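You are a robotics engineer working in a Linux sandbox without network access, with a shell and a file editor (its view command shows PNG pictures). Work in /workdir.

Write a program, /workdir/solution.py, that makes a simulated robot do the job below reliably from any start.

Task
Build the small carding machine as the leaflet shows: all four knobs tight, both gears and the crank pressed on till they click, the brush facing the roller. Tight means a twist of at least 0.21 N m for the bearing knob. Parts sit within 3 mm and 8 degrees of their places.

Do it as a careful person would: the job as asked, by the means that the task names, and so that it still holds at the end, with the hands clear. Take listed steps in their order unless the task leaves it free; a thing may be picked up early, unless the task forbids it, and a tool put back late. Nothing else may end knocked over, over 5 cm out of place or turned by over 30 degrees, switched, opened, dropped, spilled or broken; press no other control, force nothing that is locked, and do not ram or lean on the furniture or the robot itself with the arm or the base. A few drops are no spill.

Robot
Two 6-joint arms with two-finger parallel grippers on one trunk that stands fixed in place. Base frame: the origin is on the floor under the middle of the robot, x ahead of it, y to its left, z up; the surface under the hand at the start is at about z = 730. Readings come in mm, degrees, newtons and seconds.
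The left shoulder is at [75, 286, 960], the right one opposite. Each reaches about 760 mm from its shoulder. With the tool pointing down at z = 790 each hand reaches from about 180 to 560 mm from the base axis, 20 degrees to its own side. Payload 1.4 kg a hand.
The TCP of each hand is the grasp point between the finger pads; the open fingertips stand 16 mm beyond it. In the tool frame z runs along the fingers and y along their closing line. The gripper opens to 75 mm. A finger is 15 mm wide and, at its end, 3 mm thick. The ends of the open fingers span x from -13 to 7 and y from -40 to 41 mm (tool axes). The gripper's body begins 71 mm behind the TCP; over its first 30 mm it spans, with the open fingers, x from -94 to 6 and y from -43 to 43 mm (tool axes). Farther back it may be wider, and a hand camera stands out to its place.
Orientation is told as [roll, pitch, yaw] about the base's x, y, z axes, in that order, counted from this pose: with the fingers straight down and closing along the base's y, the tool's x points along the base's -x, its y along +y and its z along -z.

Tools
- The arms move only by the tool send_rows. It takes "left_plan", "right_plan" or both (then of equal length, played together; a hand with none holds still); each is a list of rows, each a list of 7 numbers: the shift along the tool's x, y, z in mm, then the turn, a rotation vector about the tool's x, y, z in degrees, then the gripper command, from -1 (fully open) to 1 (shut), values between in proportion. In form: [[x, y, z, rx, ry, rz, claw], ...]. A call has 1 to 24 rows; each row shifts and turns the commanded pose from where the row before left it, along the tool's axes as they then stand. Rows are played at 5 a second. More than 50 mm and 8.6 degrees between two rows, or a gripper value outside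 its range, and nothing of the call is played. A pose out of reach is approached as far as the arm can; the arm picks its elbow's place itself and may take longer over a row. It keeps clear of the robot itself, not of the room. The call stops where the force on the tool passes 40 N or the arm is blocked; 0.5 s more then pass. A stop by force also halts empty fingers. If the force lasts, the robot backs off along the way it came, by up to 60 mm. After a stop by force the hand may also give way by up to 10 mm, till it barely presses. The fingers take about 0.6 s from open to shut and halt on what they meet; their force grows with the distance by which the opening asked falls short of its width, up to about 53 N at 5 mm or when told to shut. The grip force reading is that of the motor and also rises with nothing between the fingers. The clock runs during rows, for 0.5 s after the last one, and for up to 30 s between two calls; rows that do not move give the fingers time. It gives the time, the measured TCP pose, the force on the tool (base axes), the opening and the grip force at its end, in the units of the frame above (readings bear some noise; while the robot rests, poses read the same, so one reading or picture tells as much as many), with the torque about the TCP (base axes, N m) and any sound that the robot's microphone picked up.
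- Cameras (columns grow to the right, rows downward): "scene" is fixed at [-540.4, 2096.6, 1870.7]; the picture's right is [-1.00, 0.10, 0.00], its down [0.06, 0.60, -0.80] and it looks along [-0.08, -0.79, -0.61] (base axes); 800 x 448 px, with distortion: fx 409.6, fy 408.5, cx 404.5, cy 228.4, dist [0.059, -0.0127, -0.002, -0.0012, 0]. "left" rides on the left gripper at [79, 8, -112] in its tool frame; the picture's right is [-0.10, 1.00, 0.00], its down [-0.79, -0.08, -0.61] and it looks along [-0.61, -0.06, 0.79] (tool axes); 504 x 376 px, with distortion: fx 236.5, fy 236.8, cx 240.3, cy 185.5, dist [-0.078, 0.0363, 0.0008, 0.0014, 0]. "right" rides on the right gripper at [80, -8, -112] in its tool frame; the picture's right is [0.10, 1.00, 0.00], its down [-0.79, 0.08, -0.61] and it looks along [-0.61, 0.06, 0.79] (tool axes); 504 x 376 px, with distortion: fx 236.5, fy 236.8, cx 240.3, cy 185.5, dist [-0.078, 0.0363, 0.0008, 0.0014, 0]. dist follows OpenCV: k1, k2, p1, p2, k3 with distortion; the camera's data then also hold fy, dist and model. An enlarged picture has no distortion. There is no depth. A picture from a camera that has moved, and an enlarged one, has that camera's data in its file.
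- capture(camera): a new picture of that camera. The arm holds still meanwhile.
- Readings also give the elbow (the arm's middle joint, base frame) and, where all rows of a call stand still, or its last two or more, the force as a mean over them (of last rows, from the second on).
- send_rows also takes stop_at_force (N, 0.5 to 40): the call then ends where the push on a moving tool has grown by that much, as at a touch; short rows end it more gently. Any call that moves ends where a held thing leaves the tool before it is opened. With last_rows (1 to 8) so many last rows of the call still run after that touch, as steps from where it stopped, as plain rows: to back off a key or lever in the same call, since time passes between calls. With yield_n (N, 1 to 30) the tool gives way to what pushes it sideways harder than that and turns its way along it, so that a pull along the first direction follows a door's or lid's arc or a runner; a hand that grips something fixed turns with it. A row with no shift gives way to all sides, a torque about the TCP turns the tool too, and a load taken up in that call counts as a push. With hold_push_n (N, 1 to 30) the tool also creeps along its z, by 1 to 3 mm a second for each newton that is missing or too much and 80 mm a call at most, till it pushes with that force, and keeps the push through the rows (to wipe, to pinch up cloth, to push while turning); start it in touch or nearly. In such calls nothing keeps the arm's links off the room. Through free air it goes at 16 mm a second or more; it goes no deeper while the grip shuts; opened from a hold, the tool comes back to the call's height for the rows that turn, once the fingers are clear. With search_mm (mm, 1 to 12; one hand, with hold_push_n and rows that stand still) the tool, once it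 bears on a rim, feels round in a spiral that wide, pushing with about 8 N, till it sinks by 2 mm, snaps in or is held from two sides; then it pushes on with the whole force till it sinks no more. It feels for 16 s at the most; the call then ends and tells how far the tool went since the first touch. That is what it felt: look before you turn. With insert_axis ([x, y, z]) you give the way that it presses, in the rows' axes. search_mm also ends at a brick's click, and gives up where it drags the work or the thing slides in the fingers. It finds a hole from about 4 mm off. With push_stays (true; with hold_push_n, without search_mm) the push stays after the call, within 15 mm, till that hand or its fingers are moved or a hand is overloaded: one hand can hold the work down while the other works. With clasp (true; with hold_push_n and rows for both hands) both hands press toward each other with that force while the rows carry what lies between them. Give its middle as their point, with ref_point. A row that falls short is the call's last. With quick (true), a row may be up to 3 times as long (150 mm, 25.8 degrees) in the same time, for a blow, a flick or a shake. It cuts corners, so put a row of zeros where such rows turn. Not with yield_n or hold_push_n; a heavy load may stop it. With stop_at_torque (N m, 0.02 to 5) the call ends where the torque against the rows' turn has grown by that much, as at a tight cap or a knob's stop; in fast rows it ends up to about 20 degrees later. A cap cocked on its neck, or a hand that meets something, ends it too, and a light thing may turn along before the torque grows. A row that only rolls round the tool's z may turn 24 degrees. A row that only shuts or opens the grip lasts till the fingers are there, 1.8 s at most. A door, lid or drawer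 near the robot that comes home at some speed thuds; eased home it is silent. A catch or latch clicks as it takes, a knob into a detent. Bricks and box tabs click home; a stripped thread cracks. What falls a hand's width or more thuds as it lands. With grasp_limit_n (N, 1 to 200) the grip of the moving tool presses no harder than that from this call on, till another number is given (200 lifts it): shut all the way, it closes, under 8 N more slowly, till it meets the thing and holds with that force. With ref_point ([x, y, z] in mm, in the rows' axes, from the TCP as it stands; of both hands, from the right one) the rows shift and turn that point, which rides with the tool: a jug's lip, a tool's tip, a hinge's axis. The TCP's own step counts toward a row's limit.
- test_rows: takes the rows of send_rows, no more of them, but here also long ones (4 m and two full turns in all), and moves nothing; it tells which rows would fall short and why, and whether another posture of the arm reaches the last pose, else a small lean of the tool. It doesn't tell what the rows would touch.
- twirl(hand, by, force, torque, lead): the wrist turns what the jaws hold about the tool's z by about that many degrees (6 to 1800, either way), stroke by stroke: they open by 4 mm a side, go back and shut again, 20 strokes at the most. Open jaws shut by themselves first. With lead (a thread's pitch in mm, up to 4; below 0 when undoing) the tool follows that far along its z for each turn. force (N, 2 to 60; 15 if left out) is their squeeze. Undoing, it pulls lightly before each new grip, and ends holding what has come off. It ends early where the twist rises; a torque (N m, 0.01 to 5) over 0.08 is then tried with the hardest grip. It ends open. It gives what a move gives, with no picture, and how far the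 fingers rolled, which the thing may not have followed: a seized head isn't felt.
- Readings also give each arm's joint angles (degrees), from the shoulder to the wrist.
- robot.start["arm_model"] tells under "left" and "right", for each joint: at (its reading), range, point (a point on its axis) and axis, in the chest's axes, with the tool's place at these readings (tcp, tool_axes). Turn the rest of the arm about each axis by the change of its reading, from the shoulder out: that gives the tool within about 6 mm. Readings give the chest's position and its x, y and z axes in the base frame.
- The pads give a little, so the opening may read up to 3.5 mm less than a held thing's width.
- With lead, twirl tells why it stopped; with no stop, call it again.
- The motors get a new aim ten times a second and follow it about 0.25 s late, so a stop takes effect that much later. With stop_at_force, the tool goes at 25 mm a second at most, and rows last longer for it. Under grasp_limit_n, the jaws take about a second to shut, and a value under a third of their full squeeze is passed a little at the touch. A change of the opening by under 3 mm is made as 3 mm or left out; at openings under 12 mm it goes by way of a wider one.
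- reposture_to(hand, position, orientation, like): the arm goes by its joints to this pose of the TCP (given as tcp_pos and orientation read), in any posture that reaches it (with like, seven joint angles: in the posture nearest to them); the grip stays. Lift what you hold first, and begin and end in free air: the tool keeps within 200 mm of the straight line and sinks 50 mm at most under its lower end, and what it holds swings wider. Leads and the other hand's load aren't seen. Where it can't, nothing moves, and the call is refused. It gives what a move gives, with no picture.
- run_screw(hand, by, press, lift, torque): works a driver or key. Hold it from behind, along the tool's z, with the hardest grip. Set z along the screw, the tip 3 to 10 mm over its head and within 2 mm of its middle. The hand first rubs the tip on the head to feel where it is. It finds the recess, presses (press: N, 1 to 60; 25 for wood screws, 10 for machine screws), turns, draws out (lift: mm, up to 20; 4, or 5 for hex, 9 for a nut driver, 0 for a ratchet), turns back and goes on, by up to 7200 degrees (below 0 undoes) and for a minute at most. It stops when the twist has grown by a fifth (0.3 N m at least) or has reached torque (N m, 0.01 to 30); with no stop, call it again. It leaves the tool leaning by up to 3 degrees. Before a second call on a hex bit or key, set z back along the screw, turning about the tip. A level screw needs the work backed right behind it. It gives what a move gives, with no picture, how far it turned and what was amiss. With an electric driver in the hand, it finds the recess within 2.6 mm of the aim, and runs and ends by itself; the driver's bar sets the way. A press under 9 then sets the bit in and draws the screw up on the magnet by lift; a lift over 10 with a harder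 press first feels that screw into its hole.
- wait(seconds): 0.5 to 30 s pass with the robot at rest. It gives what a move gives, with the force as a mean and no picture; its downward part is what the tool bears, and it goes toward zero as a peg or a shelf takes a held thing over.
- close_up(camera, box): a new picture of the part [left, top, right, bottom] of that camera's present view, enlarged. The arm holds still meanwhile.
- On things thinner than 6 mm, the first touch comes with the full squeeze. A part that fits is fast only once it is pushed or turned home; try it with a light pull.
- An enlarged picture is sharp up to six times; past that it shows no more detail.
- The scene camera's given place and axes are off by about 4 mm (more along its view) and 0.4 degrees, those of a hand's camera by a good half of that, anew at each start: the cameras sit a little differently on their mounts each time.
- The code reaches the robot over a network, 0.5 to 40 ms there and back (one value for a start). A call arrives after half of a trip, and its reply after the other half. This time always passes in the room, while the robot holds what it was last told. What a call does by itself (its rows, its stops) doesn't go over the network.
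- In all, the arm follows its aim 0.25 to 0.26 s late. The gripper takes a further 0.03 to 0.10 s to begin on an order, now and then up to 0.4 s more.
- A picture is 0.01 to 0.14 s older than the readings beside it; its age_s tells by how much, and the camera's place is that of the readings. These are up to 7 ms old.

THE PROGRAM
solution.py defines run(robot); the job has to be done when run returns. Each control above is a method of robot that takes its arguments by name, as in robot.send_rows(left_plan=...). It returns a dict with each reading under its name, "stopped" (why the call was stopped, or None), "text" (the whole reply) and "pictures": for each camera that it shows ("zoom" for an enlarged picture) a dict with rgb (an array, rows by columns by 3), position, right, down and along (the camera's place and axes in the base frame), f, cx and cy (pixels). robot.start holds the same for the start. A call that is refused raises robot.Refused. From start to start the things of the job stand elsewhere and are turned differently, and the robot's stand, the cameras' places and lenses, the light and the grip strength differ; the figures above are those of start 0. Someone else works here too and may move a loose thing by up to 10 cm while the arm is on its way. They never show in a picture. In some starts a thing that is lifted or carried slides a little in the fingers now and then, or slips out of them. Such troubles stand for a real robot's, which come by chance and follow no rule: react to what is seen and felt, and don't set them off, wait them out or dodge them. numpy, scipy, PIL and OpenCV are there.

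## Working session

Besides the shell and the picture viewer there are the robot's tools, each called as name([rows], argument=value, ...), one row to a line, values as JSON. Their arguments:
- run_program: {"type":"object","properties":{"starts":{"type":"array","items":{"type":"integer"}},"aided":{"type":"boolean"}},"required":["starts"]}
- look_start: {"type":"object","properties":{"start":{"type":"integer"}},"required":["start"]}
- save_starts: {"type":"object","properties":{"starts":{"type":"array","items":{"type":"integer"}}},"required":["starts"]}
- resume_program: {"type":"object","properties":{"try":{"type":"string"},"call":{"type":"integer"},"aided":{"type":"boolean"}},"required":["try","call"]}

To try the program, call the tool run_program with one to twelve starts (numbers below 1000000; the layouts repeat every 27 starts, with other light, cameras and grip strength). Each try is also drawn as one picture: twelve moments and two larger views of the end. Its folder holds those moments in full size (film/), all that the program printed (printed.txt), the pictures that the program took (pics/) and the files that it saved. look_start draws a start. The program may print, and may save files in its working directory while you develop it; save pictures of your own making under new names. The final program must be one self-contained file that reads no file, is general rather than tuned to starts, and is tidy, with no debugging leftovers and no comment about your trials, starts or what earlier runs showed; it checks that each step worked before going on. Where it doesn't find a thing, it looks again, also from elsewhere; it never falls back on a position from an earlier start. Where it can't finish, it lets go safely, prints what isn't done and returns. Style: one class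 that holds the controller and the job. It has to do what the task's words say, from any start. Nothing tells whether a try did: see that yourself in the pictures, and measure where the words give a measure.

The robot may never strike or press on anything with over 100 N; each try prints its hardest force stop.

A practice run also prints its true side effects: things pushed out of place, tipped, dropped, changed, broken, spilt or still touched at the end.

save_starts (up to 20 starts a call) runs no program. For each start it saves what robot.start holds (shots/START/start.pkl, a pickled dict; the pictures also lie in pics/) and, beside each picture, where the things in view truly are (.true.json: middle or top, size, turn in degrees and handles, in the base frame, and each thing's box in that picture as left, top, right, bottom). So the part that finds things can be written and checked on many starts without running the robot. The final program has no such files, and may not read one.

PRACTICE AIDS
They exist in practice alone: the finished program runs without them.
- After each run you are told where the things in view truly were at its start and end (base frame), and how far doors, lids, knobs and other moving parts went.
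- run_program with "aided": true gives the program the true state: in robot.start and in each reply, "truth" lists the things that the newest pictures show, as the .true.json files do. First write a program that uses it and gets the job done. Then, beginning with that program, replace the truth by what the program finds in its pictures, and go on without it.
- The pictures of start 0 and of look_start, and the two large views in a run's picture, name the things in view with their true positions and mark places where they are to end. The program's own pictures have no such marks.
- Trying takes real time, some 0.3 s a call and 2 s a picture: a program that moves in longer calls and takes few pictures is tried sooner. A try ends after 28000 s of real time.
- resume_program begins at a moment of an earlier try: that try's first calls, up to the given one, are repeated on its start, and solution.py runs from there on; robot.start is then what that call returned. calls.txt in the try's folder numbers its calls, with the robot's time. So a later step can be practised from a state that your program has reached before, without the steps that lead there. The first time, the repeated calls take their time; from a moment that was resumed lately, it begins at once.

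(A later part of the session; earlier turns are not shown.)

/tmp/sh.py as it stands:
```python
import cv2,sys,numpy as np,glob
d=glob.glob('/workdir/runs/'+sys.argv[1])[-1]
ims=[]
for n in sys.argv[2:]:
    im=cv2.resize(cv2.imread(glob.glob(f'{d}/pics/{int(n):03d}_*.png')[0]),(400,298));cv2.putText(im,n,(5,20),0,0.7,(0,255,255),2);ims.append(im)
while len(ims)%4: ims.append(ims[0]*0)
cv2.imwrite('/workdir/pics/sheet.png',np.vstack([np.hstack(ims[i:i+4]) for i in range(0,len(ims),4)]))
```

View /workdir/pics/sheet.png

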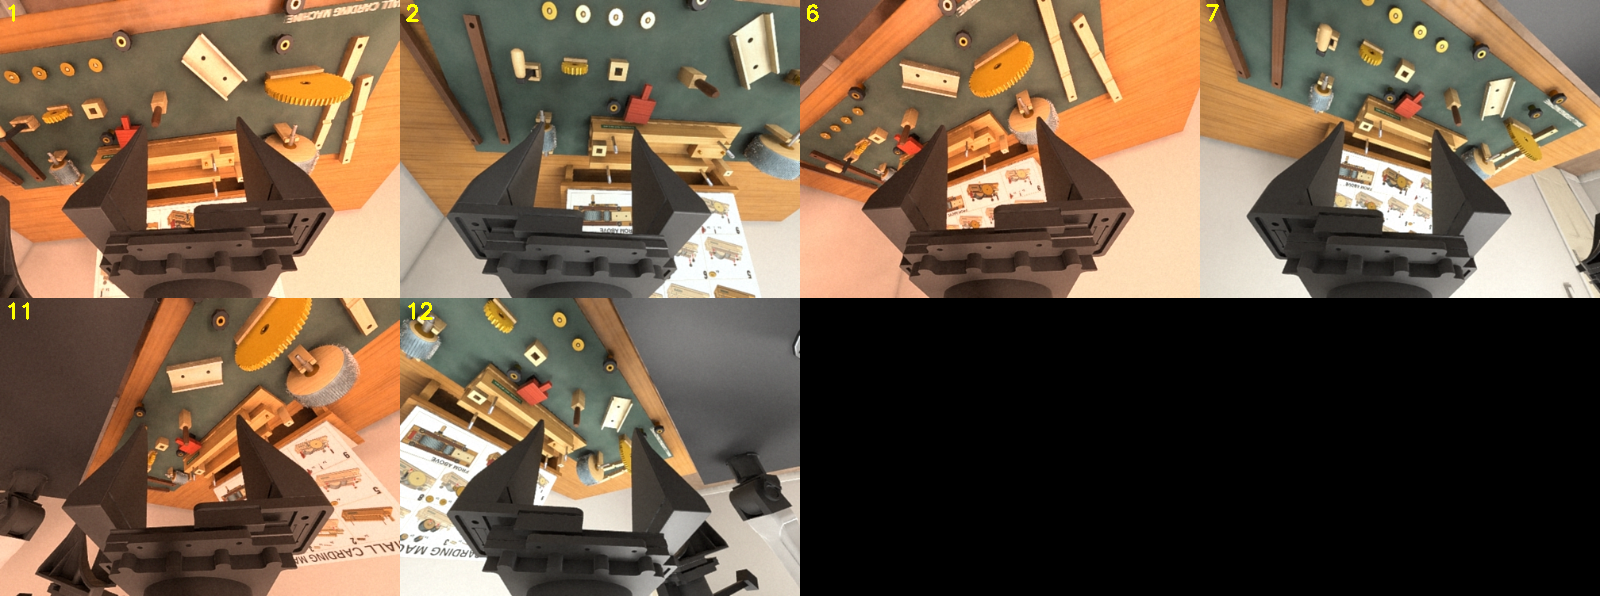

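```bash
cd /workdir; cat dev/src/e_vision.py; sed -n 1,90p dev/src/d_state.py; cat dev/t24.py
```

```text
    # ------------------------------------------------------------ seeing

    def prepare_view(self, hand, picture):
        """A picture with its colours balanced, and a mask of what the hands cover."""
        rgb = (picture['rgb'] * self.arms[hand].gain).astype(np.float32)
        view = SimpleNamespace(hand=hand, rgb=rgb, f=picture['f'], blurred={}, on_bench=None,
                               glare=tones(GLARE * self.arms[hand].gain)[0],
                               centre=np.array([picture['cx'], picture['cy']]), size=np.array(rgb.shape[1::-1]))
        view.covered = np.zeros(rgb.shape[:2], np.uint8)
        to_camera = inverse(self.camera(hand))
        for owner in SIDE:
            pieces = [carry(to_camera @ self.where(owner), p) for p in hand_outline(self.opening(owner))]
            if owner != hand:
                centres, radii = self.arm_shape(owner, self.joints(owner))
                ring = spin(2, np.arange(0, 360, 45)) @ X
                pieces += [c + 1.1 * r * ring for c, r in zip(carry(to_camera, centres), radii) if c[2] > r > 10]
            for piece in pieces:
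                if piece[:, 2].max() > 10:
                    corners = self.project(view, np.maximum(piece, [-np.inf, -np.inf, 10]))
                    cv2.fillConvexPoly(view.covered, cv2.convexHull(corners.astype(np.int32)), 1)
        view.covered = cv2.dilate(view.covered, np.ones((5, 5), np.uint8))
        return view

    def balance(self, hand, picture):
        """Set a camera's colour gains by the green of the board."""
        tone = tones(picture['rgb'])
        green = (tone[..., 1] < 0) & (tone[..., 2] - tone[..., 1] > 0.12) & (np.abs(tone[..., 0] - 4.55) < 0.55)
        if green.mean() > 0.02:
            self.arms[hand].gain = BOARD_COLOUR / np.median(picture['rgb'][green], axis=0)

    def keep(self, view):
        """Tie a view to the bench, so that it stays of use when the arm has moved on."""
        view.on_bench = inverse(self.where(self.bench)) @ self.camera(view.hand)
        return view

    def eye(self, view):
        return self.camera(view.hand) if view.on_bench is None else self.where(self.bench) @ view.on_bench

    @staticmethod
    def project(view, points):
        return view.f * points[..., :2] / np.maximum(points[..., 2:], 1) + view.centre

    @staticmethod
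    def in_view(view, pixels):
        inside = ((pixels > 2) & (pixels < view.size - 3)).all(-1)
        column, row = np.moveaxis(np.where(inside[..., None], pixels, 0).astype(int), -1, 0)
        return inside & (view.covered[row, column] == 0)

    def first_hits(self, origin, rays, own=None, own_shapes=None, without=()):
        """How far along each ray the known things are met, and the stuff met there."""
        depth, stuff = cast(TRUNK, origin, rays).min(1), np.full(len(rays), STUFF['any'])
        ways = unit(rays)
        for thing in self.things:
            if thing.lost or any(thing is t for t in without):
                continue
            T, model = self.where(thing), thing.model
            middle = carry(T, [model.centre])[0] - origin
            near = np.flatnonzero(middle @ middle - (ways @ middle) ** 2 < model.extent @ model.extent)
            if len(near):
                enter = cast(model, (origin - T[:3, 3]) @ T[:3, :3], rays[near] @ T[:3, :3])
                if thing is own:
                    enter[np.arange(len(near)), own_shapes[near]] = np.inf
                first = enter.min(1)
                nearer = first < depth[near]
                depth[near[nearer]] = first[nearer]
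                stuff[near[nearer]] = model.stuff[enter.argmin(1)[nearer]]
        return depth, stuff

    def outline(self, view, thing, spacing):
        """Points along the edges of a thing that the view should show, about spacing pixels apart."""
        camera, T, edges = self.eye(view), self.where(thing), thing.model.edges
        relative = inverse(camera) @ T
        point = carry(relative, edges['point'])
        pixel = self.project(view, point)
        stride = np.maximum(spacing * point[:, 2] / view.f / edges['step'], 1)
        chosen = (point[:, 2] > 25) & ((edges['place'] + stride / 2) % stride < 1)
        chosen &= (np.abs(pixel - view.size / 2) < view.size).all(1)
        if not chosen.any():
            return None
        point, e = point[chosen], {name: column[chosen] for name, column in edges.items()}
        tangent, first, second = (e[name] @ relative[:3, :3].T for name in ('tangent', 'first', 'second'))
        sight = unit(point)
        outward = unit(np.cross(tangent, sight))
        outward *= np.where((outward * (first + second)).sum(1) < 0, -1, 1)[:, None]
        facing = -np.stack([(first * sight).sum(1), (second * sight).sum(1)])
        limb, flat = length(first) == 0, e['radius'] == 0
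        crease = (facing.min(0) > 0.08) & ~flat
        graze = np.where(limb, np.minimum(e['radius'] / length(point), 1), 0)[:, None]
        core = point
        point = core + e['radius'][:, None] * np.where(crease[:, None], unit(first + second), outward - graze * sight)
        pixel = self.project(view, point)
        shown = (limb | flat | (facing.max(0) > 0.03)) & self.in_view(view, pixel)
        shown &= length(np.cross(tangent, sight)) > 0.15
        if not shown.any():
            return None
        core, point, tangent, outward = core[shown], point[shown], tangent[shown], outward[shown]
        pixel, crease = pixel[shown], crease[shown]
        e = {name: column[shown] for name, column in e.items()}
        scale = view.f / point[:, 2]
        beside = point + outward * (2 / scale + 0.2)[:, None]
        depth, behind = self.first_hits(camera[:3, 3], beside @ camera[:3, :3].T, thing, e['shape'])
        shown = (1 - depth) * length(point) < np.where(e['radius'] == 0, 0.6, 1.5) + 4 / scale
        way = unit(self.project(view, point + 0.1 * tangent) - pixel)
        normal = way[:, ::-1] * [1, -1]
        normal *= np.sign(((self.project(view, beside) - pixel) * normal).sum(1))[:, None]
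        gradient = np.c_[normal, -(normal * point[:, :2]).sum(1) / point[:, 2]] * scale[:, None] @ camera[:3, :3].T
        inner = thing.model.stuff[e['shape']]
        outer = np.where(crease, inner, behind)
        contrast = length((STUFF_TONES[inner] - STUFF_TONES[outer]).mean(1) * [1, 1.5, 1.5])
        found = dict(pixel=pixel, normal=normal, scale=scale, inner=inner, outer=outer, edge=e['edge'],
                     sharp=e['sharp'], worth=np.minimum(e['sharp'] + 0.3, 1) * np.clip(0.25 + contrast, 0, 1),
                     lever=np.c_[gradient, np.cross(carry(camera, core), gradient)])
        return SimpleNamespace(**{name: v[shown] for name, v in found.items()}) if shown.sum() > 2 else None

    @staticmethod
    def edge_profiles(view, line, step):
        """How much the picture looks like each expected edge, at 41 places across it."""
        if step not in view.blurred:
            view.blurred[step] = cv2.GaussianBlur(view.rgb, (0, 0), max(0.6 * step, 0.5))
        across = np.arange(-24, 25)[:, None] * step * line.normal[:, None]
        colours = 0
        for aside in (-1.5, 0, 1.5):
            at = (line.pixel + aside * max(step, 1) * line.normal[:, ::-1] * [1, -1])[:, None] + across
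            at = at.astype(np.float32)
            colours = colours + cv2.remap(view.blurred[step], at[..., 0], at[..., 1], cv2.INTER_LINEAR,
                                          borderMode=cv2.BORDER_REPLICATE) / 3
        fine = step < 1
        slope = length(gaussian_filter1d(np.sqrt(colours + 8), 1.7 if fine else 1, axis=1, order=1))[:, 4:-4]
        slope *= 2 if fine else 1
        reach = 4 if fine else 2
        tone = tones(colours)
        inner = np.exp(-mismatch(tone[:, 4 - reach:45 - reach], line.inner[:, None]).min(-1) / 16)
        inner[np.isin(line.inner, SHINY)[:, None] & (tone[:, 4 - reach:45 - reach, 0] > view.glare)] = 1
        outer = np.exp(-mismatch(tone[:, 4 + reach:45 + reach], line.outer[:, None]).min(-1) / 16)
        likeness = slope ** 2 / (slope ** 2 + 0.3 ** 2) * (0.1 + 0.9 * inner) * (0.3 + 0.7 * outer)
        peak = np.zeros(slope.shape, bool)
        peak[:, 1:-1] = (slope[:, 1:-1] > slope[:, :-2]) & (slope[:, 1:-1] >= slope[:, 2:])
        peak &= slope > 0.4 * maximum_filter1d(slope, 9, axis=1)
        before, after = np.roll(slope, 1, 1), np.roll(slope, -1, 1)
        between = 0.5 * (before - after) / np.minimum(before - 2 * slope + after, -1e-6)
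        return likeness * peak, (np.arange(-20, 21) + np.clip(between, -0.5, 0.5)) * step

    def gather(self, views, things, spacing):
        """The outlines of things in views, each with the pixels it moves by per entry of the state."""
        lines = []
        for view in views:
            seeing = self.camera_sensitivity(view.hand) if view.on_bench is None else self.sensitivity(self.bench)
            for thing in things:
                line = self.outline(view, thing, spacing)
                if line:
                    line.view, line.thing = view, thing
                    line.J = line.lever @ (self.sensitivity(thing) - seeing)
                    lines.append(line)
        return lines

    def rough_fit(self, lines, step, start):
        """The change of state, among those the filter finds plausible, that lays most edges on the picture's."""
        J, worth = (np.concatenate([getattr(line, name) for line in lines]) for name in ('J', 'worth'))
        likeness = np.concatenate([self.edge_profiles(line.view, line, step)[0] for line in lines])
        used = np.flatnonzero(J.any(0))
        values, vectors = np.linalg.eigh(self.cov[np.ix_(used, used)])
        root = vectors * np.sqrt(np.maximum(values, 0))
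        moves = J[:, used] @ root
        power, ways = np.linalg.eigh(moves.T @ moves / len(J))
        power, ways = np.sqrt(np.maximum(power[-10:], 1e-9)) / step, ways[:, -10:]
        moves = moves @ ways / step
        origin = ways.T @ np.linalg.lstsq(root, start[used], rcond=1e-6)[0]
        best, rows = np.zeros((1, len(power))), 41 * np.arange(len(J))
        for spread, blur in ((9, 3), (4, 2.5), (2.5, 2), (1.5, 1.5), (1, 1.2), (0.6, 1), (0.3, 1)):
            score = gaussian_filter1d(likeness, blur, axis=1, mode='constant') * 2.5 * blur
            score = np.minimum(score, 1)
            score = (score - score.mean(1, keepdims=True)) * worth[:, None]
            score[:, [0, -1]] = 0
            jitter = self.random.normal(size=(400, len(power))) * np.minimum(spread / power, 0.35 * np.sqrt(spread))
            tries = np.r_[best, best[self.random.integers(len(best), size=400)] + jitter]
            places = np.clip(np.rint(tries @ moves.T).astype(int) + 20, 0, 40)
            merit = score.ravel()[rows + places].sum(1) - 0.004 * worth.sum() * ((tries + origin) ** 2).sum(1)
            best = tries[np.argsort(-merit)[:25]]
        change = np.zeros(len(self.cov))
        change[used] = root @ ways @ best[0]
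        return change

    def fine_fit(self, lines, start, widths):
        """Least squares on the nearest edges. Gives the change of state and the information gained."""
        J, sharp, scale = (np.concatenate([getattr(line, name) for line in lines]) for name in ('J', 'sharp', 'scale'))
        likeness, place = map(np.concatenate, zip(*[self.edge_profiles(line.view, line, 0.5) for line in lines]))
        edge = np.concatenate([1000 * k + line.edge for k, line in enumerate(lines)])
        owner = edge // 1000
        change, rows, used = np.zeros(len(self.cov)), np.arange(len(J)), np.flatnonzero(J.any(0))
        flaw = (0.3 ** 2 + (0.15 * scale) ** 2) / sharp ** 2
        trust = np.ones(len(lines))
        for width in widths:
            tolerance = np.sqrt(width ** 2 + flaw)[:, None]
            fit = likeness * np.exp(-0.5 * ((place - (J @ change)[:, None]) / tolerance) ** 2)
            nearest = fit.argmax(1)
            hit = fit[rows, nearest]
            for k, line in enumerate(lines):
                found = np.minimum(hit[owner == k] / 0.5, 1)
                line.mass, line.hits = line.worth.sum(), line.worth @ found
                line.evidence = (line.worth / (1 + np.bincount(line.edge)[line.edge] / 8)) @ (found - 0.4)
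                trust[k] = np.clip((line.hits / line.mass - 0.25) / 0.2, 0.02, 1)
            hit = np.minimum(hit / 0.5, 1) ** 2 * trust[owner]
            weight = hit / (0.5 ** 2 + (1 + np.bincount(edge, hit)[edge] / 3) * flaw)
            weighted = J[:, used].T * weight
            information = weighted @ J[:, used]
            pull = weighted @ place[rows, nearest] + information @ start[used]
            gain = self.cov[:, used] @ np.linalg.inv(np.eye(len(used)) + information @ self.cov[np.ix_(used, used)])
            change = gain @ pull - start
        return change, gain @ information @ self.cov[used]

    def unsink(self, things):
        """Raise loose parts that a fit has sunk into the board or the bench."""
        for thing in things:
            if thing.kind in LOOSE and thing.parent is self.bench:
                x, y, z = carry(thing.local, thing.model.cloud).T
                sunk = (np.where((np.abs(x) < 161) & (np.abs(y) < 436), 0, -9) - z).max()
                thing.local = shifted(thing.local, max(sunk - 1.5, 0) * Z)

    def match(self, views, things):
        """Fit things to views together. Gives the share of their edges that was found, and how many were due."""
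        lines = self.gather(views, things, 12)
        if not lines:
            return 0.0, 0.0
        J = np.concatenate([line.J for line in lines])
        spread = np.percentile(np.sqrt(((J @ self.cov) * J).sum(1)), 80)
        total = np.zeros(len(self.cov))
        steps = [s for s in (8, 4, 2, 1) if spread > 3.5 * s] + [0.5] * int(spread > 1.5)
        for step in steps:
            change = self.rough_fit(lines, step, total)
            self.correct(change)
            self.unsink(things)
            total += change
            lines = self.gather(views, things, 9) or lines
        for widths in ((2.5, 2, 1.5), (1.5, 1, 1)):
            lines = self.gather(views, things, 5) or lines
            change, learned = self.fine_fit(lines, total, widths)
            self.correct(change)
            self.unsink(things)
            total += change
        self.cov = self.cov - (learned + learned.T) / 2
        for thing in things:
            own = [line for line in lines if line.thing is thing]
            thing.mass = sum(line.mass for line in own)
            thing.support = sum(line.hits for line in own) / max(thing.mass, 1e-9)
            thing.evidence = sum(line.evidence for line in own)
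            eyes = [self.eye(line.view)[:3, 3] for line in own if line.hits > max(LIKELY * line.mass, 5)]
            sights = unit(np.reshape(eyes, (-1, 3)) - self.where(thing)[:3, 3])
            thing.parallax = length(np.cross(sights[:, None], sights)).max(initial=0)
        mass = sum(line.mass for line in lines)
        return sum(line.hits for line in lines) / mass, mass

    def doubt(self, thing):
        """How far (mm) a thing's outline may be off on its parent."""
        variance = np.diag(self.cov)[thing.slot]
        return np.sqrt(variance[:3].sum() + variance[3:].sum() * np.radians(length(thing.model.extent)) ** 2 / 3)

    def with_riders(self, thing):
        """A thing, and the parts that are mounted on it."""
        return [thing] + [place.part for place in self.seats if place.part and place.part.parent is thing]

    @staticmethod
    def enough(thing):
        return FAINT if isinstance(thing.parent, str) else LIKELY

    def attempt(self, views, things, least):
        """Match things to views, and keep the outcome only if its support is at least so high."""
        before = self.snapshot()
        support, mass = self.match(views, things)
        if support < least or mass < 5:
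            self.restore(before)
        return support, mass

    def absorb(self, views):
        """Update all beliefs by new views: first on what is well known, then thing by thing."""
        present = [t for t in self.things if not t.lost]
        for thing in present:
            thing.support = thing.mass = 0.0
        vague = [self.with_riders(t) for t in present
                 if isinstance(t.parent, str) or t.parent is not None and self.doubt(t) > 3]
        firm = [t for t in present if not any(t is other for group in vague for other in group)]
        before = self.snapshot()
        support, mass = self.attempt(views, firm, LIKELY)
        if support < FOUND and mass > 60:
            usual = self.snapshot()
            self.restore(before)
            for hand in {view.hand for view in views}:
                self.mistrust(hand)
            if self.match(views, firm)[0] < max(support + 0.05, LIKELY):
                self.restore(usual)
        for group in vague:
            self.attempt(views, group, self.enough(group[0]))

    def confirm(self, thing, views, doubt, pivot=None, blind=0 * Z):
        """Whether views bear out where a thing is thought to be, give or take a doubt.

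        If they do not at once, it is looked for farther off; a fit that needs it to have turned counts less.
        """
        start, before, trials = self.snapshot(), thing.local, []
        for shift, turn in ((1, 1), (6, 1), (4, 4), (8, 8)):
            self.restore(start)
            self.loosen(thing, np.repeat([shift, turn], 3) * doubt, pivot, blind * (shift == turn))
            if trials and isinstance(thing.parent, str):
                self.mistrust(thing.parent)
            self.absorb(views)
            merit = thing.support - (0.08 + length(difference(before, thing.local)[3:]) / 400) * bool(trials)
            if merit > 0.66 or not trials and (merit > 0.52 or thing.mass < 12):
                return True
            trials.append((merit, thing.support, self.snapshot()))
        _, thing.support, state = max(trials, key=lambda trial: trial[0])
        self.restore(state)
        return thing.support > self.enough(thing)

# ---------------------------------------------------------------- the controller and the job

# An arm's part of the filter state: joint offsets, joint flex per N m, arm mount, camera mount, and what holds
# for the present posture only: the joints' play and a shift of the tool.
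OFFSET, FLEX, BASE, MOUNT, PLAY, SHIFT = (slice(k, k + 6) for k in range(0, 36, 6))
PASSING = slice(PLAY.start, None)
USUAL_FLEX = np.array([0, 0.05, 0.05, 0.5, 0.7, 0.7])
ARM_DOUBT = np.r_[[1.5, 1.5, 1.5, 3, 3, 3], 0.4 * USUAL_FLEX + 0.001, [3.0] * 3, [1.2] * 3, [1.6] * 3, [0.3] * 3,
                  [0.1, 0.07, 0.07, 0.13, 0.13, 0.15], [1.1] * 3]

TRIES = 8  # how often a seat is tried before the job is given up
FOUND = 0.55  # the share of its edges that must show for a thing to count as seen
LIKELY = 0.45  # the share that is enough where the thing is expected
FAINT = 0.35  # the share that is enough for a part that the fingers feel, which is often in their shadow
GLARE = 205  # from this brightness on, metal and light wood show no colour
SLIP = np.array([1.2, 0.15, 1.2, 0.4, 2.5, 0.4])  # how a held part may have moved in the fingers between two looks
BUDGE = np.array([0.6, 0.6, 0, 0, 0, 0.15])  # how the frame may have moved after a touch


class Trouble(Exception):
    """A step did not go as planned."""


SETBACKS = (Trouble, ValueError, IndexError)  # a search that is left with nothing to choose from is a setback too


class CardingMachineBuilder:
    """Sees, plans and moves with both arms, and works through the leaflet."""

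    def __init__(self, robot):
        self.robot = robot
        self.reading = robot.start
        self.random = np.random.default_rng(0)
        self.things = []
        self.seats = leaflet()
        self.clicked = False
        self.whim = np.zeros(3)
        self.used_grips = []
        self.cov = np.zeros((0, 0))
        self.arms = {}
        for hand in SIDE:
            lens = robot.start['pictures'][hand]
            read = self.read_pose(hand)
            self.arms[hand] = SimpleNamespace(
                slot=self.new_slot(ARM_DOUBT), errors=np.zeros(len(ARM_DOUBT)), lens=lens, gain=np.ones(3),
                mount=inverse(read) @ self.picture_pose(lens), aim=read, sag=np.zeros(6), claw=-1.0, load=None,
                width=0.0, joints=self.read_joints(hand))
        self.bench = self.add_thing('bench', None, np.eye(4), [25, 30, 3, 0.1, 0.1, 3])
        self.frame = self.add_thing('frame', self.bench, FRAME_HOME, [1, 1, 0.1, 0.05, 0.05, 0.3])
        for kind, place in HOLDERS:
            self.add_thing(kind, self.bench, pose(place), [0.7, 0.7, 0.3, 1, 1, 1])

    # ------------------------------------------------------------ what is believed

    def new_slot(self, doubt):
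        start = len(self.cov)
        self.cov = np.pad(self.cov, (0, len(doubt)))
        self.cov[start:, start:] = np.diag(np.square(doubt))
        return slice(start, len(self.cov))

    def add_thing(self, kind, parent, local, doubt):
        """Enter a thing that rides on parent: a thing, a hand's name, or None for the room."""
        thing = SimpleNamespace(kind=kind, model=MODELS[kind], parent=parent, local=local, slot=self.new_slot(doubt),
                                lost=True, checked=True, left_at=None, support=0.0, mass=0.0, evidence=0.0,
                                margin=0.0, parallax=0.0)
        self.things.append(thing)
        return thing

    def believe(self, thing, parent, local, doubt):
        """Replace what is known of a thing's place."""
        thing.parent, thing.local, thing.lost = parent, local, False
        self.cov[thing.slot] = self.cov[:, thing.slot] = 0
        self.loosen(thing, doubt)

    def loosen(self, thing, doubt, pivot=None, blind=0 * Z):
        """Add doubt along and about the parent's axes, but little along the direction blind.

        The turns are about the pivot or the thing's origin.
        """
        spread = np.diag(np.array(doubt, float))
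        spread[:3] -= 0.8 * np.outer(blind, blind) @ spread[:3]
        if pivot is not None:
            spread[:3, 3:] = np.cross(np.radians(spread[3:, 3:]), thing.local[:3, 3] - pivot).T
        self.cov[thing.slot, thing.slot] += spread @ spread.T

    def mistrust(self, hand):
        """Allow for the tool standing much farther from its readings than is usual."""
        entries = np.arange(len(self.cov))[self.arms[hand].slot][PASSING]
        self.cov[entries, entries] += np.square(4 * ARM_DOUBT[PASSING])

"""offline: rebuild views of a run at given call numbers"""
from t8 import *
from t17 import loadp
import json
from PIL import Image
def setread(b,P,n):
    rd=dict(b.reading)
    for hand in SIDE:
        ps=[p for p in P if p['hand']==hand and p['n']<=n]
        if not ps: continue
        p=ps[-1];T=p['pose']
        rd[hand+'_tcp_pos']=T[:3,3];rd[hand+'_orientation']=Rotation.from_matrix(T[:3,:3]@DOWN.T).as_euler('xyz',degrees=True)
        rd[hand+'_joint angles']=np.insert(p['q'],2,0);rd[hand+'_width']=p['width']
    b.take_reading(rd)
def picture(run,n):
    calls=[int(l.split()[0]) for l in open('/workdir/runs/%s/calls.txt'%run) if 'close_up' in l]
    nums=sorted(int(os.path.basename(f).split('_')[0]) for f in glob.glob('/workdir/runs/%s/pics/*_zoom.png'%run))
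    f='/workdir/runs/%s/pics/%03d_zoom'%(run,nums[calls.index(n)]);d=json.load(open(f+'.json'));d['rgb']=np.array(Image.open(f+'.png').convert('RGB'));return d
def views_at(b,run,calls,keep=True):
    P=loadp('/workdir/runs/%s/plays.pkl'%run);out=[]
    for n in calls:
        setread(b,P,n);pic=picture(run,n)
        hand=min(SIDE,key=lambda h:length(b.camera(h)[:3,3]-pic['position']))
        v=b.prepare_view(hand,pic)
        if keep: b.absorb([v]);b.keep(v)
        out.append(v)
    return out
def notch2(self,thing,T,views,show=False):
    notches, total = thing.model.notches, 0.0
    for view in views if notches else ():
        camera = self.eye(view)
        points = carry(T, notches.point + np.array([0, -12, 12, -24, 24])[:, None, None] * Y)
        rays, seen = points - camera[:3, 3], carry(inverse(camera), points)
        pixels = self.project(view, seen)
        free = self.first_hits(camera[:3, 3], rays.reshape(-1, 3), without=[thing])[0].reshape(5, -1) > 1
        shown = (free & self.in_view(view, pixels))[:3].all(0)
        facing = -(notches.normal @ T[:3, :3].T * unit(rays[0])).sum(1)
        tone = tones(cv2.remap(cv2.GaussianBlur(view.rgb,(0,0),1.0), np.float32(pixels), None, cv2.INTER_LINEAR))* [1, 1.5, 1.5]
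        contrast = length((tone[1:3] - tone[0])).min(0)
        plain = length(tone[3:]-tone[1:3]).min(0)
        weight = np.clip(facing * view.f / np.maximum(seen[0, :, 2], 1) - 0.25, 0, 1) * shown
        if show: print('   w%.1f contrast %.3f plain %.3f'%(weight.sum(),weight@contrast/max(weight.sum(),1e-9),weight@plain/max(weight.sum(),1e-9)),np.histogram(contrast,[0,.02,.04,.07,.1,.15,.3,9],weights=weight)[0].round(1))
        total += weight @ (np.clip((contrast-plain) / 0.12,0, 1) - 0.25)
    return total
if __name__=='__main__':
  for run,cp,calls,near in (('054_start5','cp_near_cap.pkl',(522,524),(609,-423)),('054_start5','cp_far_cap.pkl',(452,454),(545,-388)),('054_start5','cp_near_cap_again.pkl',(590,592),(539,-50))):
    b=off(run+'/'+cp);thing=min(b.named('cap'),key=lambda t:length(carry(t.local,[t.model.centre])[0,:2]+[540,-30]-near))
    vs=views_at(b,run,calls);centre=pose(thing.model.centre)
    for R in thing.model.guises:
        t=b.try_pose(thing,b.where(thing)@centre@pose(R=R)@inverse(centre),vs,[1.5,1.5,1,3,3,1]);n=b.notch_evidence(thing,t.pose,vs)
        print(calls,'up',f1(t.pose[:3,2]),'z %.1f edges %.1f notch %.1f new %.1f'%(t.pose[2,3],t.evidence-n,n,notch2(b,thing,t.pose,vs,True)))
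```

```bash
cd /workdir; python3 /tmp/sh.py 073_start200 941 947 952 957 962 967 970 973; cp pics/sheet.png pics/sheet200.png; ls runs/073_start203/pics | grep png | sort -n | tail -40 | tr '\n' ' '; grep -n "left the tool" runs/073_start203/calls.txt | head; ls runs/073_start203 runs/073_start203/film
```

```text
2709_zoom.png 2711_zoom.png 2713_zoom.png 2715_zoom.png 2717_zoom.png 2719_zoom.png 2721_zoom.png 2723_zoom.png 2725_zoom.png 2727_zoom.png 2729_zoom.png 2731_zoom.png 2733_zoom.png 2735_zoom.png 2737_zoom.png 2739_zoom.png 2741_zoom.png 2743_zoom.png 2745_zoom.png 2747_zoom.png 2749_zoom.png 2751_zoom.png 2753_zoom.png 2755_zoom.png 2757_zoom.png 2759_zoom.png 2761_zoom.png 2763_zoom.png 2765_zoom.png 2767_zoom.png 2769_zoom.png 2771_zoom.png 2773_zoom.png 2775_zoom.png 2777_zoom.png 2780_zoom.png 2782_zoom.png 2784_zoom.png 2786_zoom.png 2788_zoom.png runs/073_start203:
calls.txt
film
film.png
pics
printed.txt
solution.py

runs/073_start203/film:
00_0s.png
01_111s.png
02_286s.png
03_547s.png
04_922s.png
05_1261s.png
06_1922s.png
07_2634s.png
08_3244s.png
09_3796s.png
10_4678s.png
11_5202s.png
```

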